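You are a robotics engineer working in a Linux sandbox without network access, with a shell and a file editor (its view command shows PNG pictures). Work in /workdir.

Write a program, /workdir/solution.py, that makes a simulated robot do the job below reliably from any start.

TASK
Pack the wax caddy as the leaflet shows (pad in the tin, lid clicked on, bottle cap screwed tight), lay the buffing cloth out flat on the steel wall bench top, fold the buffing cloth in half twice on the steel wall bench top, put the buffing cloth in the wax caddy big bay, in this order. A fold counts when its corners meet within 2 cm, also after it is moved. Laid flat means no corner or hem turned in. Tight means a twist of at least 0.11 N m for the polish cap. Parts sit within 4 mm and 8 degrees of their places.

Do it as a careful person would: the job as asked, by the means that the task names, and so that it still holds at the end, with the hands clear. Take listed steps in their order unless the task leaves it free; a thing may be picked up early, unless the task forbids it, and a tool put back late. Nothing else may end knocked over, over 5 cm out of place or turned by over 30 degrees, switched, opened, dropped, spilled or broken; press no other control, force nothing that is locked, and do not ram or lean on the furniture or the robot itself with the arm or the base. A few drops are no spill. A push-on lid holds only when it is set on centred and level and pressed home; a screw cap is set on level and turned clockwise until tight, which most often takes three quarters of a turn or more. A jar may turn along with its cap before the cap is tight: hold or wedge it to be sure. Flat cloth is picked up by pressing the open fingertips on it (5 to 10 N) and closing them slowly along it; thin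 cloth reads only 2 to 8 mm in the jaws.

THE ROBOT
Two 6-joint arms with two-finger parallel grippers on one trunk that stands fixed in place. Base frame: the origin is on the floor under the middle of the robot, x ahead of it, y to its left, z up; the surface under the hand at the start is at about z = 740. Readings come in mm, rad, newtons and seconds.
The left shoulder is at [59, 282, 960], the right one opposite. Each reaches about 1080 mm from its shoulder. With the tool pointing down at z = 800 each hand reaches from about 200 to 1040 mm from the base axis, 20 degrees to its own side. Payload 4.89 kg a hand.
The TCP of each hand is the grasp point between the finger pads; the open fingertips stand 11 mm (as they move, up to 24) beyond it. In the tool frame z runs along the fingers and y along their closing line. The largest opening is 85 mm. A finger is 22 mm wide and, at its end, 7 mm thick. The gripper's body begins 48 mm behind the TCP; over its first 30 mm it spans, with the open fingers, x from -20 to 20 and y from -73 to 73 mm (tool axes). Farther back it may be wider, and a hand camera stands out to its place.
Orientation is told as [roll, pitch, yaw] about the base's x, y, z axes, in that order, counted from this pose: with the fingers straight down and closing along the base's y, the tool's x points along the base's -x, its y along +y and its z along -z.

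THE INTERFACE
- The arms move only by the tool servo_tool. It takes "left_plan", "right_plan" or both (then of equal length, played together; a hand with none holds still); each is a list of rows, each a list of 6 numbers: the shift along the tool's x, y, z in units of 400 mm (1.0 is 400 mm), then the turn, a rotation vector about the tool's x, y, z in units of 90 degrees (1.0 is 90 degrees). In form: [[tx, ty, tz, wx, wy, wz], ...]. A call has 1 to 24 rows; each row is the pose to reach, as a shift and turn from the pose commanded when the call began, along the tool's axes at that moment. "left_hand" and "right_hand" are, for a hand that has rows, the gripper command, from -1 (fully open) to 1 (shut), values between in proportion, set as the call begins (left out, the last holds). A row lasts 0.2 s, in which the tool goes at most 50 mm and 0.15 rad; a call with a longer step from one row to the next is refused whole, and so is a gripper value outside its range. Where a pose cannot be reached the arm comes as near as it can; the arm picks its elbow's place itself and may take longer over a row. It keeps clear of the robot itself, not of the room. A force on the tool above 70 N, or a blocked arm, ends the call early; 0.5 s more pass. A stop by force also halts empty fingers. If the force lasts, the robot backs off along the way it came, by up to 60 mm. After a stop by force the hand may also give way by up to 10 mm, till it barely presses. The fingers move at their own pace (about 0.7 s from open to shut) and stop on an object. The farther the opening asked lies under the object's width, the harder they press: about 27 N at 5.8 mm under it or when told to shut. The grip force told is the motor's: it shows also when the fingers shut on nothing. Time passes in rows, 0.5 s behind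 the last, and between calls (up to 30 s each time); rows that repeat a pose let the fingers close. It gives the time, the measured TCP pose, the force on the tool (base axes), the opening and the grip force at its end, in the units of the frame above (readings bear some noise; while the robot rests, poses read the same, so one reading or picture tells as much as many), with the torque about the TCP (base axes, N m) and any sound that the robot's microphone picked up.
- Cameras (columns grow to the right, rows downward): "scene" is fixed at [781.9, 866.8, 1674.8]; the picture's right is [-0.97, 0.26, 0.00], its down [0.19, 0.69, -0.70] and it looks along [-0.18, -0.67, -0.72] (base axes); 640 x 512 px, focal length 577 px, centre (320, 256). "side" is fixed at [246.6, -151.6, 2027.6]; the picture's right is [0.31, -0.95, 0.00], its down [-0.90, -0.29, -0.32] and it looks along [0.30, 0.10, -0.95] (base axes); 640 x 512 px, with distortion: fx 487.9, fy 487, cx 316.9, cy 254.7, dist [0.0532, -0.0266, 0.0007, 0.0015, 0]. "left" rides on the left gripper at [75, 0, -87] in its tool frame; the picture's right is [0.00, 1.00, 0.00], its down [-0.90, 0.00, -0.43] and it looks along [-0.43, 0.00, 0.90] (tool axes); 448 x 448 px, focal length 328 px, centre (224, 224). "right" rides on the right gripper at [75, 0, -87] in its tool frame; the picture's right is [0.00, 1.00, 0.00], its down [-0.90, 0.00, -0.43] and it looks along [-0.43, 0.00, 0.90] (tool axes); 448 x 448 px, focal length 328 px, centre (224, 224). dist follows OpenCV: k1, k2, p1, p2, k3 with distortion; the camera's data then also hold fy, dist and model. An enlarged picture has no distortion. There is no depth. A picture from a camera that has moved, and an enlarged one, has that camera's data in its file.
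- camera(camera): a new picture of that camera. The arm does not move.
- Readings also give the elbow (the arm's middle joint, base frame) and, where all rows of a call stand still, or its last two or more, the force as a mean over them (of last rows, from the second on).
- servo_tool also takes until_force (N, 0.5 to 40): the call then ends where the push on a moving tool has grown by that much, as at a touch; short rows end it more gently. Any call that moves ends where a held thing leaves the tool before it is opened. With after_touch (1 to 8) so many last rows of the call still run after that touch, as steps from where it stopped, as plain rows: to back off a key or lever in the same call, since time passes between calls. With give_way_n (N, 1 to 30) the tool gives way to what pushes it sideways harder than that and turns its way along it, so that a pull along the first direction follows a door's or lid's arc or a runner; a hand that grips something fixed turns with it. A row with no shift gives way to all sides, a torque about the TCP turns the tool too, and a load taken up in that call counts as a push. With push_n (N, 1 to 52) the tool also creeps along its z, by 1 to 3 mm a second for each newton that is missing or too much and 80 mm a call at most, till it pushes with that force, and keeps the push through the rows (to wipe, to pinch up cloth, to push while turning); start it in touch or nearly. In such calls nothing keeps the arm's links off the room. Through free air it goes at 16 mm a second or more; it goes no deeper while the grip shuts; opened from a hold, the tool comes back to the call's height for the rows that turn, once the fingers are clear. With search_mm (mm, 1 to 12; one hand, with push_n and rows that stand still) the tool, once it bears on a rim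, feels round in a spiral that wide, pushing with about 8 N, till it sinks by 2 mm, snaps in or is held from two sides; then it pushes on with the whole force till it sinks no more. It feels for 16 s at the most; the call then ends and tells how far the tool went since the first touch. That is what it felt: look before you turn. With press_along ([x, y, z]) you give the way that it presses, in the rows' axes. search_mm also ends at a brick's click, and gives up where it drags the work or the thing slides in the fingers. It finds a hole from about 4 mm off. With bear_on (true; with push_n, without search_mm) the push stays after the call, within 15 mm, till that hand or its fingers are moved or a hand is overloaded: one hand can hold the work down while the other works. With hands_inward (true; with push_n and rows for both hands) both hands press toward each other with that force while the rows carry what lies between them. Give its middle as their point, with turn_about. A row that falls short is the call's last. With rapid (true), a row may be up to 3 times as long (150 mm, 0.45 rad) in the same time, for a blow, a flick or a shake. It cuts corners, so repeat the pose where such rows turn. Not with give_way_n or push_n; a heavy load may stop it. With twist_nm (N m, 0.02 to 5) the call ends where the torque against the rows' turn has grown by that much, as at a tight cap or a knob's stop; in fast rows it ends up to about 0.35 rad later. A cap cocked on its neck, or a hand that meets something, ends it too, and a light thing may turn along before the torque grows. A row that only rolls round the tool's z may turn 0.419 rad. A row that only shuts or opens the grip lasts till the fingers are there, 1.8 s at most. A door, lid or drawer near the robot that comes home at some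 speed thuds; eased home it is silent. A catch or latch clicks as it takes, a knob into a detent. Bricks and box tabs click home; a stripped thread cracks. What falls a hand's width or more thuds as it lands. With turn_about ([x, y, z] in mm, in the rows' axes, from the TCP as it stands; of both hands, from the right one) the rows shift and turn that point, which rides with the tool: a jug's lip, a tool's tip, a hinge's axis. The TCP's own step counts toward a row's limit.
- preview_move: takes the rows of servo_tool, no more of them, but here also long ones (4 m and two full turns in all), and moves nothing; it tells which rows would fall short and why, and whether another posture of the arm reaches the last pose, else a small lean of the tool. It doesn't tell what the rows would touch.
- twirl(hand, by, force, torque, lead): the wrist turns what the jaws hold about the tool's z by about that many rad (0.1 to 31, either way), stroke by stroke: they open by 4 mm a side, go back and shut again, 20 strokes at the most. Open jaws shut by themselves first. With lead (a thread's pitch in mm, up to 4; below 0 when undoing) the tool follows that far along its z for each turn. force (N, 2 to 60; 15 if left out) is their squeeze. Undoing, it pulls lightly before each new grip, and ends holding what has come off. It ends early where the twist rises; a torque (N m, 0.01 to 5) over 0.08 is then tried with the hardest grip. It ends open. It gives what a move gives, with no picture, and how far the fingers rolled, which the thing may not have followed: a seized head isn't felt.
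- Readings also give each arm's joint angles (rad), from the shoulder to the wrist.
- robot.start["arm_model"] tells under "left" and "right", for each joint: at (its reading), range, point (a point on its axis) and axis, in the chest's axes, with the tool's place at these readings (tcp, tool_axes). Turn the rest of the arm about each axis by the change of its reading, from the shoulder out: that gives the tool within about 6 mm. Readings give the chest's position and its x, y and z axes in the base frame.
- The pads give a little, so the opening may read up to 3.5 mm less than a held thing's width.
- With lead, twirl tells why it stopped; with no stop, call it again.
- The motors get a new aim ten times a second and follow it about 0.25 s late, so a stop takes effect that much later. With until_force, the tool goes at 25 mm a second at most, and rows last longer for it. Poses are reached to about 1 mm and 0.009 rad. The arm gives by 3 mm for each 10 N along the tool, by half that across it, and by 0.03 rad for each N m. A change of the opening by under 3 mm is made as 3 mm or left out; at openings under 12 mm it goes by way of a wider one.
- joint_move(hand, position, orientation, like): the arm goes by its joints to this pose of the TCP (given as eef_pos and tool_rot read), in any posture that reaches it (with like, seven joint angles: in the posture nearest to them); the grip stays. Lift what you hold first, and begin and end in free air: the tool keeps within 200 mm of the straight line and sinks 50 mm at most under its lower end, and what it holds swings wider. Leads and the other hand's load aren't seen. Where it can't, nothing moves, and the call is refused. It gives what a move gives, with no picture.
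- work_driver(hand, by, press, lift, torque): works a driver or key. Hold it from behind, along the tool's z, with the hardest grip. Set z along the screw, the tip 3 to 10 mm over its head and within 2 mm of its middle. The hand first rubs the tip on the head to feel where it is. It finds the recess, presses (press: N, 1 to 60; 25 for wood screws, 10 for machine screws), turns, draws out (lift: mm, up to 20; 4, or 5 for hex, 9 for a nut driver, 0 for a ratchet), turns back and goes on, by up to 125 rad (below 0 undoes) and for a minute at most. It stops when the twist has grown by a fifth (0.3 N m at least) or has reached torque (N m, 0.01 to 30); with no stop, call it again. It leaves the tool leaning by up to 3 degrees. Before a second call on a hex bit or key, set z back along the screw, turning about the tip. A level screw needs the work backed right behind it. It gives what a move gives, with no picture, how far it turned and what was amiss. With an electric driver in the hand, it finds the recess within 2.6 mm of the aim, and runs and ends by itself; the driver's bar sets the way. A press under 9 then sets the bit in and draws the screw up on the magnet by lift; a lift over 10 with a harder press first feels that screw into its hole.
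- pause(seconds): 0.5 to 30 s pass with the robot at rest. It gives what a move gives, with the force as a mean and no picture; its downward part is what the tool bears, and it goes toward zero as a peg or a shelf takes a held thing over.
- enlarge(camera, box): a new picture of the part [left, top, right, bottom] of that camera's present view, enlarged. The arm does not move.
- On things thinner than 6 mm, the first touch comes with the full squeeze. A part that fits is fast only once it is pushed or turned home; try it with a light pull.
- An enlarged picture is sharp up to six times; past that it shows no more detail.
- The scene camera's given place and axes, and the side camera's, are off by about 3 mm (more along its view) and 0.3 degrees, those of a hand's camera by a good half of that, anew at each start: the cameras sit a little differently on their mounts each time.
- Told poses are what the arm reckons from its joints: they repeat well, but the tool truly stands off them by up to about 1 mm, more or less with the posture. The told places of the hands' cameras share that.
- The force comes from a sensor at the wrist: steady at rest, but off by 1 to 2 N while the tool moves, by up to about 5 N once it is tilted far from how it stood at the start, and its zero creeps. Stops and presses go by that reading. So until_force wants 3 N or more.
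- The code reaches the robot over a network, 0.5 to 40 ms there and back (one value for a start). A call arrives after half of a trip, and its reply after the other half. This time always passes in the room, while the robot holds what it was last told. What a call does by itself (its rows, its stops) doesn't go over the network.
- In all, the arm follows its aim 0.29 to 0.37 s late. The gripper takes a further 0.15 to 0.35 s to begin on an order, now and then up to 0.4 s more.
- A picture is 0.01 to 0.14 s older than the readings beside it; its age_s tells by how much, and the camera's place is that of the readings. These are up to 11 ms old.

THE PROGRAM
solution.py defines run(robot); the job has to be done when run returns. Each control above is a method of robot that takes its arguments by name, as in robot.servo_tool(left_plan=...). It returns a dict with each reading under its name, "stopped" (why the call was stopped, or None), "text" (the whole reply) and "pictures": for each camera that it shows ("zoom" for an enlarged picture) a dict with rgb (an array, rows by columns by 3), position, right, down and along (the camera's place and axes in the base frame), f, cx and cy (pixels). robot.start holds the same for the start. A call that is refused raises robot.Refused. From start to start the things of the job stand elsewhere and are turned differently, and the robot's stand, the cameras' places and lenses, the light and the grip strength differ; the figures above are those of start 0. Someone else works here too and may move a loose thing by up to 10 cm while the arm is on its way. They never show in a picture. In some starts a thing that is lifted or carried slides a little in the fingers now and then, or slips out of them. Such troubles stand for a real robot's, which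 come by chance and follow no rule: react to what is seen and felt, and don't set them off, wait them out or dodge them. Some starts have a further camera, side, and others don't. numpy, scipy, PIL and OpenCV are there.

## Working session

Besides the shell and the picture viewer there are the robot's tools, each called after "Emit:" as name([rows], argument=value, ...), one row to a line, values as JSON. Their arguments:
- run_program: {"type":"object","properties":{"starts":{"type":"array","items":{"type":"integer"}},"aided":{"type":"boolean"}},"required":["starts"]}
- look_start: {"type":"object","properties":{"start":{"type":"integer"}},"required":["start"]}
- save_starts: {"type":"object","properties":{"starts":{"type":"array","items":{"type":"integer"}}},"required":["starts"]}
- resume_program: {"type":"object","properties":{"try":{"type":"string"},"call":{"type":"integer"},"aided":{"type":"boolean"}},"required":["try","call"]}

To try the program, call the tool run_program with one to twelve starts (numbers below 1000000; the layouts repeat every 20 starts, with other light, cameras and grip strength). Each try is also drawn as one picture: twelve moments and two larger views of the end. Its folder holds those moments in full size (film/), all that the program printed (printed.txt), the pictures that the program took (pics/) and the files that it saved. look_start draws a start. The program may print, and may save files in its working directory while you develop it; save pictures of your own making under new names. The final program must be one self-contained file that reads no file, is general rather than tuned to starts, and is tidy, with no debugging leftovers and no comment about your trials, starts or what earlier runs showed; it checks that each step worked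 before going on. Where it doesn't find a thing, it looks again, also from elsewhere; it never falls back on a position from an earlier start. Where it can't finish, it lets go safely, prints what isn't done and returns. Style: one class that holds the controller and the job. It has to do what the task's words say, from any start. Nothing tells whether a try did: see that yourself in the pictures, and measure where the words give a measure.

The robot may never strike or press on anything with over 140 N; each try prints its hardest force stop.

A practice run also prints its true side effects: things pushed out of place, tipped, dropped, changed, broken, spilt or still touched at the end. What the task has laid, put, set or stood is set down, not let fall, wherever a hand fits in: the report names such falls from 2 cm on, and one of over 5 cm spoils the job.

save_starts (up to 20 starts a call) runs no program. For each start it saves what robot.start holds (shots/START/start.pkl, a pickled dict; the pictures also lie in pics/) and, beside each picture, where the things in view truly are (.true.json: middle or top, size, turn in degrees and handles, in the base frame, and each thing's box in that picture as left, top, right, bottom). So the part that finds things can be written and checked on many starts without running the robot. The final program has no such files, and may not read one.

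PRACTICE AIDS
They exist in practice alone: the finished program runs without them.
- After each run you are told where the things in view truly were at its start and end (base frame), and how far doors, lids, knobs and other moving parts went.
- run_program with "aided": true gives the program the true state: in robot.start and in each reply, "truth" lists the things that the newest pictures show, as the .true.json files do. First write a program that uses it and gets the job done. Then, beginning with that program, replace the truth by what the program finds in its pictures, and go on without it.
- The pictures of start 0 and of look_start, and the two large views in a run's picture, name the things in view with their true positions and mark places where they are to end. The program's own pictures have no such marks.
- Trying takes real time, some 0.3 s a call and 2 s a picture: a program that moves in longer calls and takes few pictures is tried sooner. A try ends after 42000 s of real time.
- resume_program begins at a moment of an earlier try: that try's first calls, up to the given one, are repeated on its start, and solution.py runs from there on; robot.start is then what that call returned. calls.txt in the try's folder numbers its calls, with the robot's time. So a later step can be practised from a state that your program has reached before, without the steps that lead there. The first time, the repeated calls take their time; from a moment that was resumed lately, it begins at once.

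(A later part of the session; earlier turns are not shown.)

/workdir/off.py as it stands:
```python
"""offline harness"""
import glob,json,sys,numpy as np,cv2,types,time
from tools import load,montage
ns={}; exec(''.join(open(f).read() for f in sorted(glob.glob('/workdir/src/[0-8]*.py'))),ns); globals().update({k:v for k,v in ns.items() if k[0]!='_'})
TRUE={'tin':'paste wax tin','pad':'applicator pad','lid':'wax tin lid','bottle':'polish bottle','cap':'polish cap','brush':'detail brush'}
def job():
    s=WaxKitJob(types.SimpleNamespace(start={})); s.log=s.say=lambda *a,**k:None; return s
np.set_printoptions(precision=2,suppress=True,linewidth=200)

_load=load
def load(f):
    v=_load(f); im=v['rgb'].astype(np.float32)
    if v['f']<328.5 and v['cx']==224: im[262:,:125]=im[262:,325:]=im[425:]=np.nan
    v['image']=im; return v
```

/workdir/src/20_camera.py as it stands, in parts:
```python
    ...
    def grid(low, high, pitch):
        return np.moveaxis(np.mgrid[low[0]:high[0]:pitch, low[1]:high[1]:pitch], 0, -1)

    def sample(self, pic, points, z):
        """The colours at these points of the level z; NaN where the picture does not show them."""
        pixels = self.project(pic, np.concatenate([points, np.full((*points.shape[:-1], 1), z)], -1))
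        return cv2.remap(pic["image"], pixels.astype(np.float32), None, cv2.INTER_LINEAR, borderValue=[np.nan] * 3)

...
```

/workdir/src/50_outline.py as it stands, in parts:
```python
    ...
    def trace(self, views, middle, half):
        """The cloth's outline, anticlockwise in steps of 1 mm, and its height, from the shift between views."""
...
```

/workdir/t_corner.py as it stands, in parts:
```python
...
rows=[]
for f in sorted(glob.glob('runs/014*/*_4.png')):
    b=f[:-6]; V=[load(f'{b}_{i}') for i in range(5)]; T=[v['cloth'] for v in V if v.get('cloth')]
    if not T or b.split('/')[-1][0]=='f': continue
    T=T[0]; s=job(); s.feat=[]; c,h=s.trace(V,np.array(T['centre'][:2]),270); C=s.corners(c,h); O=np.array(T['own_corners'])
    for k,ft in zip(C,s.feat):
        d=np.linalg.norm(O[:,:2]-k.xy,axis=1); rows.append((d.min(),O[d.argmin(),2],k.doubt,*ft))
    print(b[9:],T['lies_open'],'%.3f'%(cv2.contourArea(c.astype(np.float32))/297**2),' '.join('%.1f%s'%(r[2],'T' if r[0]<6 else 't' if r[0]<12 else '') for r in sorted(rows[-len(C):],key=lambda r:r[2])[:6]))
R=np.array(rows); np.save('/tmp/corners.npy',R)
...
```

```bash
cd /workdir && cat tools.py montage.py lg.py && cat > t_flat.py <<'E'
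from off import *
ims=[];lab=[]
for f in sorted(glob.glob('runs/014*/*_4.png')):
    b=f[:-6]; V=[load(f'{b}_{i}') for i in range(5)]; T=[v['cloth'] for v in V if v.get('cloth')]
    if not T or b.split('/')[-1][0]=='f' or T[0]['lies_open']<.88: continue
    T=T[0]; s=job(); s.feat=[]; m=np.array(T['centre'][:2]); c,h=s.trace(V,m,270)
    pts=s.grid(m-200,m+200,0.8); im=np.nan_to_num(s.sample(V[0],pts,741)).astype(np.uint8)
    im=np.clip(im*1.6,0,255).astype(np.uint8)[:,:,::-1].copy()
    for p,hh in zip(c[::3],h[::3]):
        q=((p-(m-200))/.8).astype(int); cv2.circle(im,(int(q[1]),int(q[0])),1,(0,255,0) if hh<3 else (0,255,255) if hh<6 else (0,0,255),-1)
    for o in T['own_corners']:
        q=((np.array(o[:2])-(m-200))/.8).astype(int); cv2.circle(im,(int(q[1]),int(q[0])),4,(255,0,0),1); cv2.putText(im,'%d'%(o[2]-740),(int(q[1])+4,int(q[0])+12),0,.5,(255,0,0),1)
    mid,sides,ang=cv2.minAreaRect(c.astype(np.float32))
    cv2.putText(im,f"{b[9:]} {T['lies_open']} {sides[0]:.0f}x{sides[1]:.0f} top{T['top_z']}",(5,15),0,.55,(0,0,255),2); ims.append(im)
print(len(ims)); 
while len(ims)%4: ims.append(ims[0]*0)
cv2.imwrite('m1.png',np.vstack([np.hstack(ims[i:i+4]) for i in range(0,len(ims),4)]))
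E
python3 t_flat.py
```

```text
import json,cv2,numpy as np,glob
from montage import montage
def load(f):
    f=f[:-4] if f.endswith('.png') else f
    c=json.load(open(f+'.json'))
    for k in('position','right','down','along'): c[k]=np.array(c[k],float)
    c['rgb']=cv2.imread(f+'.png')[:,:,::-1].copy(); return c
def project(c,P):
    d=np.asarray(P,float)-c['position']; z=d@c['along']
    return np.stack([c['cx']+c['f']*(d@c['right'])/z,c['cy']+c['f']*(d@c['down'])/z],-1)
def ortho(c,cx,cy,half,z,res,off=0.5):
    """picture up = +x, left = +y"""
    g=np.arange(-half,half,res)+res/2
    X,Y=np.meshgrid(cx-g,cy-g,indexing='ij')
    uv=project(c,np.stack([X,Y,np.full_like(X,z)],-1)).astype(np.float32)-off
    return cv2.remap(c['rgb'],uv[...,0],uv[...,1],cv2.INTER_CUBIC)
def unproject(c,uv,z):
    uv=np.asarray(uv,float)
    d=c['along']+((uv[...,:1]-c['cx'])*c['right']+(uv[...,1:]-c['cy'])*c['down'])/c['f']
    return c['position']+d*((z-c['position'][2])/d[...,2:])
def last(): return sorted(glob.glob('runs/*'))[-1]
import sys,cv2,numpy as np
def montage(files,out,cols,w=None,labels=None):
    ims=[cv2.imread(f) if isinstance(f,str) else f for f in files]
    if w: ims=[cv2.resize(i,(w,int(i.shape[0]*w/i.shape[1])),interpolation=cv2.INTER_AREA if w<i.shape[1] else cv2.INTER_CUBIC) for i in ims]
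    H=max(i.shape[0] for i in ims);W=max(i.shape[1] for i in ims)
    rows=(len(ims)+cols-1)//cols
    M=np.zeros((rows*H,cols*W,3),np.uint8)
    for k,i in enumerate(ims):
        r,c=divmod(k,cols); M[r*H:r*H+i.shape[0],c*W:c*W+i.shape[1]]=i
        l=labels[k] if labels else (files[k].split('/')[-1] if isinstance(files[k],str) else str(k))
        cv2.putText(M,str(l),(c*W+4,r*H+16),0,0.5,(0,0,0),3);cv2.putText(M,str(l),(c*W+4,r*H+16),0,0.5,(0,255,255),1)
    cv2.imwrite(out,M)
if __name__=='__main__':
    montage(sys.argv[4:],sys.argv[1],int(sys.argv[2]),int(sys.argv[3]) or None)
import sys,re
d=sys.argv[1]
for k in sys.argv[3:]:
    print('==',k)
    for l in open(f'runs/{d}_start{k}/log.txt'):
        if re.search(sys.argv[2],l):
            l=re.sub(r'^\[ *\d+ +([\d.]+)\]',lambda m:str(int(float(m.group(1)))),l.rstrip()); l=re.sub(r' F\[[^]]*\]','',l); l=re.sub(r'(\d)\.\d([,\]])',r'\1\2',l); l=l.replace('array(','').replace('.]','').replace(', ',',')
            print(l[:200])
16
```

View /workdir/m1.png

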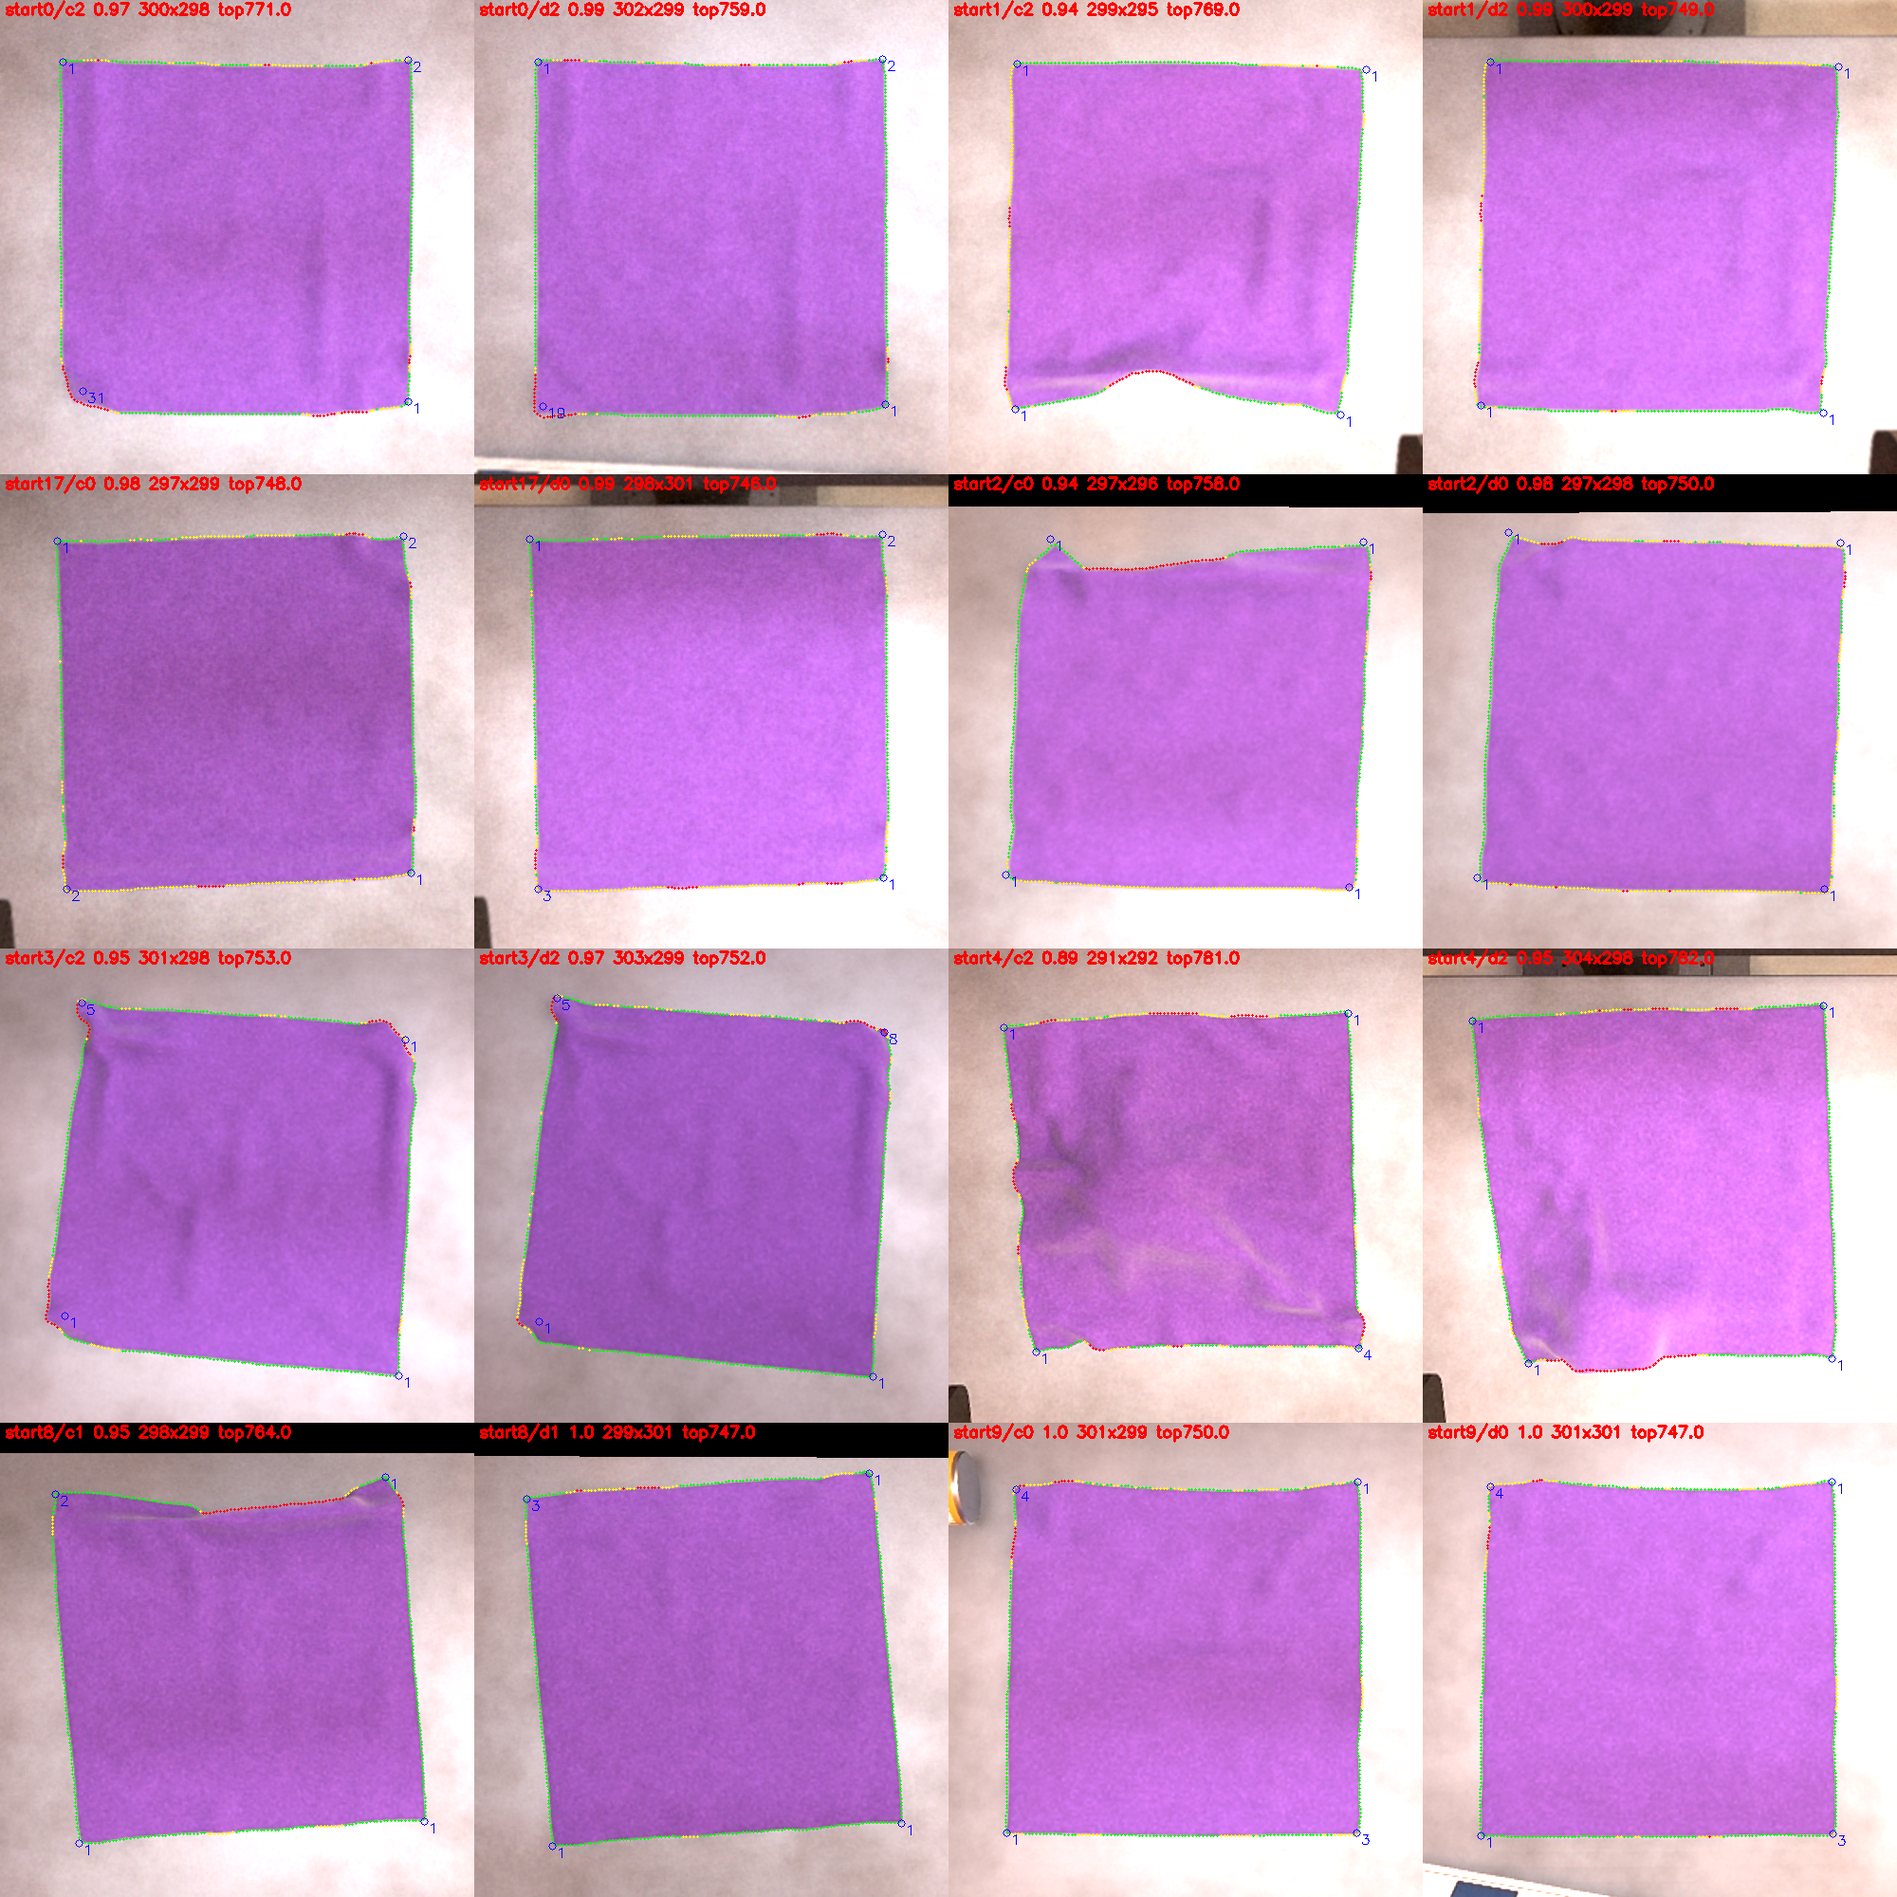

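```bash
cd /workdir && grep -n -A22 'def sweep' exps/base.py runs/014_start9/*.py 2>/dev/null | head -60; ls runs/014_start9 | head -80 | tr '\n' ' '; cat exp.py; cat runs/014_start9/log.txt | cut -c1-260
```

```text
runs/014_start9/solution.py:177:    def sweep(s):
runs/014_start9/solution.py-178-        T={t['name']:t for t in s.robot.start['truth']}; s.T=T
runs/014_start9/solution.py-179-        s.bench=np.array(T['steel wall bench top']['top'][:2])
runs/014_start9/solution.py-180-        s.layout=LAY[tuple(int(v) for v in T['buffing cloth']['centre'][:2])]
runs/014_start9/solution.py-181-        s.fly({'right':[s.at([450,-380],1000,0)],'left':[s.at([450,380],1000,0)]})
runs/014_start9/solution.py-182-        N=[n for n in ('polish bottle','detail brush','paste wax tin','wax tin lid','applicator pad','polish cap') if n in T]
runs/014_start9/solution.py-183-        todo={'left':[n for n in N if T[n]['centre'][1]>60],'right':[n for n in N if T[n]['centre'][1]<=60]}
runs/014_start9/solution.py-184-        for h in HANDS:
runs/014_start9/solution.py-185-            for i,n in enumerate(todo[h]):
runs/014_start9/solution.py-186-                p=T[n]['centre']; d=T[n]['size'][0]; z=max(747,740+T[n]['size'][2]-25)+s.tip(d)
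runs/014_start9/solution.py-187-                s.fly({h:[s.at(p,960,0),s.at(p,880,0)]},{h:d+22})
runs/014_start9/solution.py-188-                s.move(h,s.at(p,z,0)); s.stand({h:0})
runs/014_start9/solution.py-189-                q=[420+50*i,s.bench[1]+700] if h=='left' else [330,s.bench[1]-680]
runs/014_start9/solution.py-190-                s.fly({h:[s.at(p,900,0),s.at(q,900,0)]}); s.stand({h:85})
runs/014_start9/solution.py-191-            s.fly({h:[s.at([450,380*SIDE[h]],1000,0)]})
runs/014_start9/solution.py-192-        s.log('swept')
runs/014_start9/solution.py-193-LAY={(817, 313): 0, (786, 321): 1, (801, 382): 2, (750, 307): 3, (687, 382): 4, (824, 311): 5, (724, 301): 6, (803, 330): 7, (703, 472): 8, (750, 256): 9, (716, 343): 10, (779, 193): 11, (779, 271): 12, (810, 313): 13, (697, 314): 14, (832, 261): 15, (722, 420): 16, (750, 304): 17, (647, 357): 18, (708, 355): 19}
runs/014_start9/solution.py-194-def cloth_points(s,pic):
runs/014_start9/solution.py-195-    im=cv2.GaussianBlur(pic['rgb'],(3,3),0).astype(int); m=(im[...,2]-im[...,1]>18)&(im[...,0]-im[...,1]>4)&(im[...,2]>1.25*im[...,1])&(im[...,0]>1.12*im[...,1])
runs/014_start9/solution.py-196-    n,lab,st,_=cv2.connectedComponentsWithStats(m.astype(np.uint8)); m=lab==1+np.argmax(st[1:,4])
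runs/014_start9/solution.py-197-    v,u=np.nonzero(m); return s.unproject(pic,np.c_[u,v],742)
runs/014_start9/solution.py-198-def eye(s,xy,dx,dy,H):
runs/014_start9/solution.py-199-    p=np.array([0,0,0,-np.arctan2(dy,H),.235+np.arctan2(dx,H),0]); p[:3]=np.array([xy[0]+dx,xy[1]+dy,740+H])-s.axes(p)@[75,0,-87]; return p
a0_0.json a0_0.png a0_1.json a0_1.png a0_2.json a0_2.png a0_3.json a0_3.png a0_4.json a0_4.png b_0.json b_0.png b_1.json b_1.png b_2.json b_2.png b_3.json b_3.png b_4.json b_4.png c0_0.json c0_0.png c0_1.json c0_1.png c0_2.json c0_2.png c0_3.json c0_3.png c0_4.json c0_4.png calls.txt d0_0.json d0_0.png d0_1.json d0_1.png d0_2.json d0_2.png d0_3.json d0_3.png d0_4.json d0_4.png f1_0.json f1_0.png f1_1.json f1_1.png f1_2.json f1_2.png f1_3.json f1_3.png f1_4.json f1_4.png f2_0.json f2_0.png f2_1.json f2_1.png f2_2.json f2_2.png f2_3.json f2_3.png f2_4.json f2_4.png f3_0.json f3_0.png f3_1.json f3_1.png f3_2.json f3_2.png f3_3.json f3_3.png f3_4.json f3_4.png film film.png log.txt pics printed.txt solution.py class Aided(Dev):
    def survey(s):
        s.fly({h:[s.raised(h,1100)] for h in HANDS},{h:85 for h in HANDS})
        for (lx,ly),(rx,ry) in [((430,430),(430,-130)),((720,430),(720,-130)),((720,130),(720,-430)),((430,130),(430,-430))]:
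            s.fly({'left':[s.eye([lx,ly],520,(-40,0))],'right':[s.eye([rx,ry],520,(-40,0))]})
            for h in HANDS: s.picture(h)
        s.loose={n:np.array(s.T[t]['centre'][:2]) for n,t in TRUE.items() if t in s.T}
        c=np.array(s.T['wax caddy']['centre'][:2]); s.caddy={k:c+v for k,v in CADDY.items()}
        L=s.T['leaflet']; a=np.radians(L['yaw']+90); s.leaflet=np.array(L['centre'][:2])+s.turned([[-96.5,-210],[-96.5,210]],a)
        C=np.array(s.T['buffing cloth']['corners'])[:,:2]; s.cloth=np.vstack([np.linspace(C[i],C[(i+1)%4],150) for i in range(4)])
    def centre(s,hand,name,xy,z):
        s.picture(hand,[*xy,z],48)
        if name in CADDY: 
            t=s.T['wax caddy']; return np.array(t['centre'][:2])+s.turned(CADDY[name],np.radians(t['yaw']+90))
        t=s.truth(name) or s.T[TRUE[name]]; s.log('centre',name,t['centre'],t['tilt'],t['foot_top_z'])
        if t['tilt']>15: s.picture(hand); raise Unfinished('tipped '+name)
        return np.array(t['centre'][:2]) if np.linalg.norm(t['centre'][:2]-xy)<10 else None
    def between_fingers(s,hand,name,xy,top):
        s.picture(hand); t=s.truth(name); return t is not None and np.linalg.norm(t['centre'][:2]-xy)<3
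    def look_again(s,hand,name):
        s.say('look again '+name,[hand]); xy=s.loose[name]
        if s.opening(hand)<5: xy=s.pose(hand)[:2]
        s.travel(hand,s.eye(xy,400,(-60,0)),85); s.picture(hand); t=s.truth(name); s.log(t)
        s.loose[name]=np.array(s.T[TRUE[name]]['centre'][:2])
    def carry(s,hand,name,goal):
        s.picture(hand); t=s.truth(name); p=s.pose(hand)
        if t: s.log('lifted',name,t['centre'][:2]-p[:2],round(t['foot_top_z'][0]-(p[2]-s.grip_height(name,0)),1),t['tilt'])
        ok=super().carry(hand,name,goal); s.picture(hand); t=s.truth(name); p=s.pose(hand)
        if t: s.log('in hand',name,ok,t['centre'][:2]-p[:2],round(t['foot_top_z'][0]-(p[2]-s.grip_height(name,0)),1),t['tilt'])
        return ok
    def check(s,name):
        p=PARTS[name]; s.travel('right',s.overhead(s.caddy[p.well],p.seat+p.height,-QUARTER)); s.picture('right',[*s.caddy[p.well],p.seat+p.height],48)
        t=s.truth(name); s.log('CHECK',name,t and (t['centre'][:2]-s.caddy[p.well],t['foot_top_z'],t['tilt']),s.T['wax caddy']['centre'])
def run(robot):
    s=Aided(robot); s.survey()
    for yaw in (QUARTER,-QUARTER):
        s.travel('right',s.overhead(s.caddy['small well'],760,yaw)); s.centre('right','small well',s.caddy['small well'],760)
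    try:
        for name in PARTS:
            s.pack(name)
            if name=='cap': s.log('tight',s.tighten_cap())
            else: s.let_go('right',name)
            if name=='lid': s.check(name); s.log('click',s.press_lid())
            s.check(name)
    except Unfinished as e: s.log('UNFINISHED',e)
    s.park('right'); s.log('end')
[ 159  59.3] swept
[ 159  59.3] variant 9 Q 1 0.4
[ 183  68.9] a0 [[792, 294, 741], [835, 230, 764], [659, 217, 742], [714, 344, 741]] 0.3 804.0
[ 196  73.1] spots {'left': (array([708., 308.]), -9)} 36
[ 211  75.4] shut | l [708.6, 308.3, 765.0] F[-0.4, 1.5, 7.0] o2.6 g42.5 | r [450.6, -379.9, 1000.0] F[0.2, 0.3, 0.0] o85.1 g0.1  
[ 293  85.3] brought | l [300.3, -126.9, 770.5] F[0.2, 0.3, 0.1] o2.6 g42.6 | r [450.8, -379.9, 999.9] F[-0.1, 0.1, -0.5] o85.1 g0.1  
[ 326  97.9] b [[448, 56, 741], [501, 38, 743], [471, -54, 743], [271, -146, 742]] 0.54 776.0
[ 327  97.9] expo [0.03, 0.02, 0.7, 0.08] pair 0 3 Q
[ 341 102.5] spots {'left': (array([422.,  37.]), -75), 'right': (array([ 289., -119.]), -11)} 36
[ 391 108.4] shut | l [421.7, 35.8, 765.3] F[-2.2, -0.9, 10.6] o2.6 g42.2 | r [289.7, -117.9, 765.5] F[-0.9, 0.4, 19.7] o2.6 g18.5  
[ 429 113.0] lifted | l [480.9, 71.1, 1087.4] F[-0.4, -0.1, -0.3] o2.6 g42.5 | r [481.2, -121.6, 1085.9] F[-0.4, 0.0, -0.1] o2.6 g18.5  
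[ 440 114.3] taut | l [480.8, 76.5, 1088.3] F[-0.2, -2.1, 0.2] o2.6 g42.8 | r [481.3, -126.8, 1086.8] F[0.2, 2.9, 0.4] o2.6 g18.3 stopped in row 3 (right hand): the force on the tool changed by as muc 
[ 440 114.3] width 203.30061485396448
[ 481 119.3] laid | l [349.3, 73.0, 765.7] F[-0.4, 0.1, 1.4] o2.6 g41.5 | r [350.1, -123.1, 765.7] F[-0.3, 0.7, 3.5] o2.6 g18.1  
[ 495 121.2] open | l [349.2, 73.0, 763.8] F[0.0, 0.3, 3.1] o40.3 g0.0 | r [350.4, -122.9, 763.8] F[-0.8, 0.0, 5.9] o40.6 g1.1  
[ 505 122.6] spread | l [349.5, 95.3, 763.7] F[-0.3, -2.2, 4.0] o40.3 g1.0 | r [351.1, -144.6, 763.8] F[0.2, 3.5, 4.6] o40.6 g0.7  
[ 532 132.9] c0 [[326, 119, 741], [622, 118, 743], [622, -177, 741], [332, -169, 744]] 1.0 750.0
[ 549 137.5] on | l [602.2, 97.1, 765.4] F[-1.3, 0.7, 6.4] o9.9 g0.1 | r [600.8, -155.9, 765.6] F[-1.1, 0.2, 6.6] o10.2 g0.1  
[ 566 140.2] hauled | l [711.5, 100.2, 765.5] F[-1.2, -1.4, 5.2] o9.9 g0.0 | r [710.7, -157.6, 765.7] F[-1.6, 1.8, 5.6] o10.2 g0.3  
[ 592 150.3] d0 [[434, 119, 741], [731, 120, 743], [732, -177, 741], [438, -169, 744]] 1.0 747.0
[ 605 154.9] spots {'left': (array([720., -28.]), -1), 'right': (array([448., -25.]), -1)} 36
[ 622 157.6] shut | l [720.1, -28.7, 765.2] F[-1.1, 1.1, 7.7] o2.6 g39.2 | r [449.1, -25.4, 765.3] F[-0.2, 1.4, 6.8] o2.6 g42.3  
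[ 663 162.8] folded | l [616.0, -89.4, 768.9] F[-0.5, -0.2, 1.6] o2.6 g39.2 | r [343.1, -89.3, 769.5] F[0.4, 1.4, -0.4] o2.6 g42.3  
[ 696 174.4] f1 [[330, 53, 742], [627, 52, 745], [632, 48, 742], [335, 48, 741]] 0.51 754.0
[ 714 179.4] spots {'left': (array([481.,  45.]), -90), 'right': (array([481., -85.]), 90)} 40
[ 774 185.3] shut | l [481.6, 44.1, 766.3] F[0.0, -2.3, 7.0] o2.9 g8.3 | r [481.8, -84.1, 765.9] F[0.2, 2.6, 6.7] o2.9 g6.9  
[ 822 190.1] folded | l [417.7, 40.8, 770.2] F[-0.7, 2.1, -1.4] o2.9 g8.4 | r [416.8, -91.5, 769.8] F[0.1, 1.2, 1.2] o2.9 g7.2  
[ 867 201.8] f2 [[542, 48, 741], [560, 41, 742], [602, -9, 743], [500, -75, 741]] 0.33 776.0
[ 892 206.9] spots {'right': (array([443., -48.]), 90)} 44
[ 950 212.7] shut | l [450.6, 379.8, 999.6] F[-0.1, 0.3, 0.1] o23.7 g0.1 | r [443.1, -48.2, 766.8] F[-1.2, -0.6, 7.5] o4.8 g6.4  
[1037 221.4] in bay | l [450.7, 379.8, 999.6] F[0.1, -0.1, -0.1] o23.7 g0.0 | r [601.3, -429.4, 778.3] F[0.2, 0.4, 0.5] o2.9 g43.2  
[1091 232.8] f3 [[684, -352, 745], [717, -354, 745], [743, -421, 754], [716, -496, 745]] 0.29 794.0
```

```bash
cd /workdir && python3 - <<'E'
import json,numpy as np
for k in range(20):
    T={}
    for c in ('scene','side','left','right'):
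        try:
            for t in json.load(open(f'shots/{k}/pics/000_{c}.true.json'))['things']: T[t['name']]=t
        except FileNotFoundError: pass
    if k==0:
        for n in T: 
            if 'cloth' in n or 'leaf' in n or 'bench' in n: print(T[n])
    b=[t for n,t in T.items() if 'bench' in n][0]; l=[t for n,t in T.items() if 'leaf' in n or 'instr' in n or 'sheet' in n][0]; c=T['buffing cloth']
    print(k,b.get('centre') or b.get('top'),l['centre'],l.get('yaw') or l.get('turn'),[int(v) for v in c['own_corners'][3]])
E
```

```text
{'name': 'buffing cloth', 'centre': [817.0, 313.0, 755.0], 'corners': [[905.0, 299.0, 758.0], [848.0, 402.0, 753.0], [709.0, 301.0, 748.0], [752.0, 184.0, 750.0]], 'top_z': 804.0, 'own_corners': [[843.0, 354.0, 741.0], [905.0, 299.0, 758.0], [734.0, 218.0, 742.0], [780.0, 389.0, 741.0]], 'lies_open': 0.3}
{'name': 'steel wall bench top', 'top': [680.0, -45.0, 740.0], 'size': [1190.0, 780.0], 'yaw': -90.0}
{'name': 'leaflet', 'centre': [936.0, -19.0, 873.0], 'size': [420.0, 193.0, 265.0], 'yaw': -93.0, 'tilt': 0, 'foot_top_z': [740.0, 1005.0], 'box': [216, 275, 448, 448]}
0 [680.0, -45.0, 740.0] [936.0, -19.0, 873.0] -93.0 [780, 389, 741]
1 [630.0, -45.0, 740.0] [900.0, -16.0, 873.0] -89.0 [789, 418, 741]Traceback (most recent call last):
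  File "<stdin>", line 11, in <module>
IndexError: list index out of range
```

```bash
cd /workdir && for k in 0 1 3 4 6 10 8; do echo == $k; grep -E 'variant|spots|shut|width|\] [bcd][0-9]?m? \[' runs/014_start$k/log.txt | sed -E 's/^\[[^]]*\] //; s/ F\[[^]]*\]//g; s/array//g; s/\[[0-9.-]+, [0-9.-]+, ([0-9.]+)\] o/z\1 o/g' | cut -c1-150 | awk '/^f1/{exit} {print}' | head -24; done
```

```text
== 0
variant 0 Q 0 0
spots {'left': (([757., 218.]), -12)} 36
shut | l z766.6 o3.2 g26.9 | r z1000.2 o84.8 g0.1  
b [[563, 108, 741], [634, 14, 741], [382, -89, 741], [443, 83, 741]] 0.4 791.0
spots {'left': (([602.,  15.]), -69), 'right': (([414., -90.]), -114)} 36
shut | l z765.5 o4.9 g2.9 | r z767.0 o2.7 g11.5  
width 218.40146519655033
c0 [[406, 99, 741], [695, 154, 741], [665, -122, 742], [520, -136, 741]] 0.79 757.0
d0 [[298, 102, 741], [588, 158, 741], [580, -121, 741], [406, -139, 741]] 0.84 758.0
spots {'left': (([560., 142.]), -82), 'right': (([330.,  96.]), -78)} 36
shut | l z765.4 o2.7 g6.9 | r z765.7 o0.0 g21.7  
c1m [[311, 106, 741], [593, 159, 741], [579, -121, 742], [408, -135, 741]] 0.82 759.0
spots {'left': (([565., 143.]), -81), 'right': (([343.,  99.]), -80)} 36
shut | l z765.5 o4.3 g9.1 | r z766.2 o3.5 g11.3  
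width 214.30058329365323
c2 [[383, -119, 741], [382, 172, 742], [670, 172, 741], [661, -102, 771]] 0.97 771.0
d2 [[501, -130, 741], [499, 160, 742], [790, 163, 741], [792, -126, 759]] 0.99 759.0
spots {'left': (([779.,  18.]), 1), 'right': (([512.,  15.]), 1)} 36
shut | l z765.3 o2.4 g26.6 | r z765.9 o2.4 g26.5  
spots {'left': (([535., 104.]), -90), 'right': (([535., -24.]), 90)} 40
shut | l z766.5 o2.4 g26.7 | r z766.3 o3.5 g6.6  
spots {'right': (([501.,  19.]), 90)} 44
shut | l z999.7 o24.3 g0.1 | r z769.6 o7.6 g23.9  
== 1
variant 1 Pt 0 0.4
spots {'left': (([683., 280.]), -58)} 36
shut | l z766.0 o7.2 g2.7 | r z1000.3 o85.2 g0.1  
b [[522, 130, 741], [571, 16, 749], [340, -74, 744], [408, 98, 741]] 0.44 786.0
spots {'left': (([531.,  97.]), -136), 'right': (([401.,  65.]), -39)} 36
shut | l z891.8 o0.0 g20.6 | r z903.1 o0.0 g21.0  
c0m [[522, 130, 741], [571, 16, 749], [340, -74, 744], [408, 98, 741]] 0.44 786.0
spots {'left': (([422.,  67.]), -127), 'right': (([374., -76.]), 59)} 36
shut | l z765.2 o2.9 g7.4 | r z766.2 o2.3 g25.8  
width 184.3009766658875
c1 [[599, 95, 742], [494, -54, 741], [407, -118, 749], [312, 120, 741]] 0.57 768.0
spots {'left': (([334.,  94.]), 12), 'right': (([579.,  67.]), 173)} 36
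shut | l z766.4 o4.0 g3.5 | r z765.5 o3.2 g8.8  
width 260.30324623407984
c2 [[653, -108, 741], [362, -106, 741], [367, 188, 741], [658, 167, 741]] 0.94 769.0
d2 [[543, -114, 741], [253, -106, 741], [257, 188, 741], [549, 175, 741]] 0.99 749.0
spots {'left': (([534.,  31.]), -2), 'right': (([267.,  41.]), -2)} 36
shut | l z765.0 o2.3 g26.0 | r z765.4 o2.3 g25.2  
spots {'left': (([479.,  93.]), -90), 'right': (([479., -35.]), 90)} 40
shut | l z766.2 o3.6 g3.4 | r z765.7 o3.2 g2.9  
spots {'right': (([443.,   2.]), 90)} 44
shut | l z1000.5 o24.4 g0.0 | r z766.8 o4.0 g25.8  
== 3
variant 3 Q 1 0.4
spots {'left': (([713., 357.]), -1)} 36
shut | l z765.0 o2.9 g5.8 | r z1000.3 o85.3 g0.0  
b [[415, 104, 741], [602, 80, 743], [428, -55, 741], [268, -92, 742]] 0.73 773.0
spots {'left': (([591.,  50.]), 3), 'right': (([397., -45.]), 50)} 36
shut | l z765.1 o2.9 g11.8 | r z765.3 o2.0 g26.4  
width 223.20080645015602
c0 [[454, 6, 741], [653, 142, 741], [450, -29, 741], [496, -105, 745]] 0.41 775.0
spots {'left': (([627., 123.]), -77), 'right': (([477., -11.]), -35)} 36
shut | l z765.1 o7.2 g18.1 | r z766.4 o4.3 g27.4  
width 210.20401994253106
c1 [[323, -100, 748], [365, 169, 741], [340, -118, 741], [607, -96, 755]] 0.47 766.0
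spots {'left': (([344., 144.]), -62), 'right': (([341., -86.]), 21)} 36
shut | l z765.0 o1.7 g26.6 | r z765.8 o9.6 g25.5  
width 220.80002264492637
c2 [[323, -106, 745], [354, 167, 741], [637, 161, 741], [587, -120, 741]] 0.95 753.0
d2 [[427, -103, 745], [456, 173, 748], [746, 163, 741], [700, -118, 741]] 0.97 752.0
spots {'left': (([711.,  23.]), -3), 'right': (([453.,  34.]), -3)} 36
shut | l z765.0 o2.3 g6.1 | r z765.5 o2.3 g26.7  
spots {'left': (([482.,  89.]), -90), 'right': (([482., -35.]), 90)} 40
shut | l z768.8 o4.3 g26.7 | r z765.8 o2.0 g26.9  
spots {'right': (([425.,  24.]), 90)} 50
shut | l z999.3 o23.5 g0.2 | r z767.0 o3.2 g27.2  
== 4
variant 4 Pt 1 0
spots {'left': (([639., 415.]), 8)} 36
shut | l z766.3 o2.1 g37.2 | r z999.7 o85.2 g0.0  
b [[306, 85, 741], [493, 133, 742], [436, 26, 741], [227, -32, 741]] 0.43 778.0
spots {'left': (([462., 119.]), -93), 'right': (([408.,  45.]), 85)} 36
shut | l z765.8 o2.7 g6.8 | r z767.3 o3.3 g37.1  
width 135.61286812098623
c0 [[391, 91, 741], [500, 78, 741], [483, 131, 751], [428, -56, 742]] 0.35 786.0
spots {'left': (([420.,  73.]), -93), 'right': (([425., -22.]), 157)} 36
shut | l z766.0 o2.4 g12.0 | r z766.7 o2.1 g37.3  
width 134.9468413857842
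c1 [[361, 107, 741], [545, -63, 741], [550, -7, 745], [431, 22, 744]] 0.38 776.0
spots {'left': (([343.,  78.]), -60), 'right': (([511., -66.]), 123)} 36
shut | l z765.9 o2.4 g36.6 | r z767.3 o2.4 g37.3  
width 242.90100864343893
c2 [[597, 207, 744], [600, -65, 741], [327, -92, 741], [315, 198, 741]] 0.89 781.0
d2 [[504, 207, 741], [508, -49, 741], [219, -96, 741], [206, 200, 741]] 0.95 782.0
spots {'left': (([494.,  78.]), 5), 'right': (([224.,  53.]), 5)} 36
shut | l z765.8 o2.1 g36.6 | r z765.7 o2.4 g36.2  
spots {'left': (([413., 146.]), -90), 'right': (([413.,  33.]), 90)} 40
shut | l z766.9 o3.3 g37.4 | r z765.8 o2.4 g9.1  
spots {'right': (([387.,  75.]), 90)} 44
shut | l z1000.5 o24.0 g0.0 | r z767.5 o3.9 g36.7  
== 6
variant 6 Q 0 0
spots {'left': (([651., 216.]), -8)} 36
shut | l z767.0 o0.0 g32.2 | r z999.7 o85.1 g0.1  
spots {'left': (([653., 221.]), -11)} 36
shut | l z767.3 o4.9 g3.4 | r z999.9 o85.1 g0.1  
b [[434, 109, 741], [490, 48, 754], [278, -90, 744], [325, 67, 741]] 0.33 788.0
spots {'left': (([419.,  80.]), -49), 'right': (([334.,  36.]), -141)} 36
shut | l z896.5 o0.0 g32.8 | r z919.8 o0.0 g32.4  
c0m [[434, 109, 741], [490, 48, 754], [278, -90, 744], [325, 67, 741]] 0.33 788.0
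spots {'left': (([420.,  80.]), -47), 'right': (([334.,  36.]), -141)} 36
shut | l z849.6 o0.0 g31.0 | r z786.0 o0.0 g32.2  
c1m [[434, 109, 741], [490, 48, 754], [278, -92, 744], [314, 66, 741]] 0.34 785.0
spots {'left': (([423.,  79.]), -42), 'right': (([324.,  35.]), -140)} 36
shut | l z874.1 o0.0 g32.3 | r z808.6 o0.0 g32.7  
c2m [[434, 109, 741], [490, 48, 754], [278, -92, 744], [314, 66, 741]] 0.34 785.0
spots {'left': (([424.,  78.]), -40), 'right': (([325.,  35.]), -139)} 36
shut | l z891.3 o0.0 g29.2 | r z811.6 o0.0 g32.4  
c3m [[434, 109, 741], [490, 48, 754], [278, -92, 744], [314, 66, 741]] 0.34 785.0
== 10
variant 10 Pt 1 0
spots {'left': (([668., 381.]), 3)} 36
shut | l z765.5 o2.6 g6.9 | r z1000.2 o85.1 g0.1  
b [[411, 95, 755], [490, 82, 743], [440, -11, 741], [224, -95, 742]] 0.46 782.0
spots {'left': (([404.,  62.]), -164), 'right': (([256., -83.]), 82)} 36
shut | l z767.1 o0.0 g32.5 | r z766.1 o2.6 g9.1  
c0m [[414, 92, 741], [484, 84, 743], [435, -14, 741], [221, -102, 742]] 0.46 774.0
spots {'left': (([404.,  59.]), -169), 'right': (([252., -89.]), 85)} 36
shut | l z768.1 o0.0 g33.8 | r z765.9 o2.6 g4.2  
c1m [[412, 93, 741], [485, 80, 743], [432, -22, 741], [219, -101, 743]] 0.47 774.0
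spots {'left': (([403.,  60.]), -167), 'right': (([251., -90.]), 81)} 36
shut | l z768.0 o0.0 g34.2 | r z765.8 o2.6 g14.8  
c2m [[411, 94, 741], [486, 80, 743], [429, -27, 741], [220, -102, 743]] 0.46 774.0
spots {'left': (([402.,  61.]), -167), 'right': (([252., -90.]), 83)} 36
shut | l z768.0 o0.0 g33.9 | r z765.7 o2.3 g41.7  
c3m [[410, 95, 741], [486, 81, 743], [428, -33, 741], [221, -103, 743]] 0.47 773.0
== 8
variant 8 P 0 0
spots {'left': (([618., 404.]), -38)} 36
shut | l z767.1 o3.3 g21.0 | r z1000.6 o85.2 g0.1  
b [[446, 163, 741], [514, 143, 746], [278, 23, 741], [335, 204, 741]] 0.41 781.0
spots {'left': (([348., 173.]), -130), 'right': (([312.,  21.]), 59)} 36
shut | l z765.3 o2.4 g20.8 | r z766.3 o2.4 g5.0  
width 190.70212374276275
c0 [[527, 214, 741], [510, 64, 745], [294, -47, 741], [234, 226, 741]] 0.69 769.0
spots {'left': (([267., 217.]), -78), 'right': (([307., -15.]), 130)} 36
shut | l z765.4 o2.7 g5.2 | r z765.8 o2.4 g20.6  
width 269.4047512572857
c1 [[529, 288, 741], [548, -3, 741], [253, -23, 742], [239, 255, 741]] 0.95 764.0
d1 [[638, 289, 741], [657, -5, 741], [364, -27, 743], [343, 262, 741]] 1.0 747.0
spots {'left': (([636., 141.]), 5), 'right': (([365., 118.]), 5)} 36
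shut | l z765.6 o2.7 g9.5 | r z765.7 o2.7 g7.4  
spots {'left': (([428., 203.]), -90), 'right': (([428.,  74.]), 90)} 40
shut | l z766.8 o2.7 g6.9 | r z766.0 o5.7 g5.3  
spots {'right': (([395., 128.]), 90)} 44
shut | l z1000.6 o23.7 g0.1 | r z767.6 o6.9 g11.9  
```

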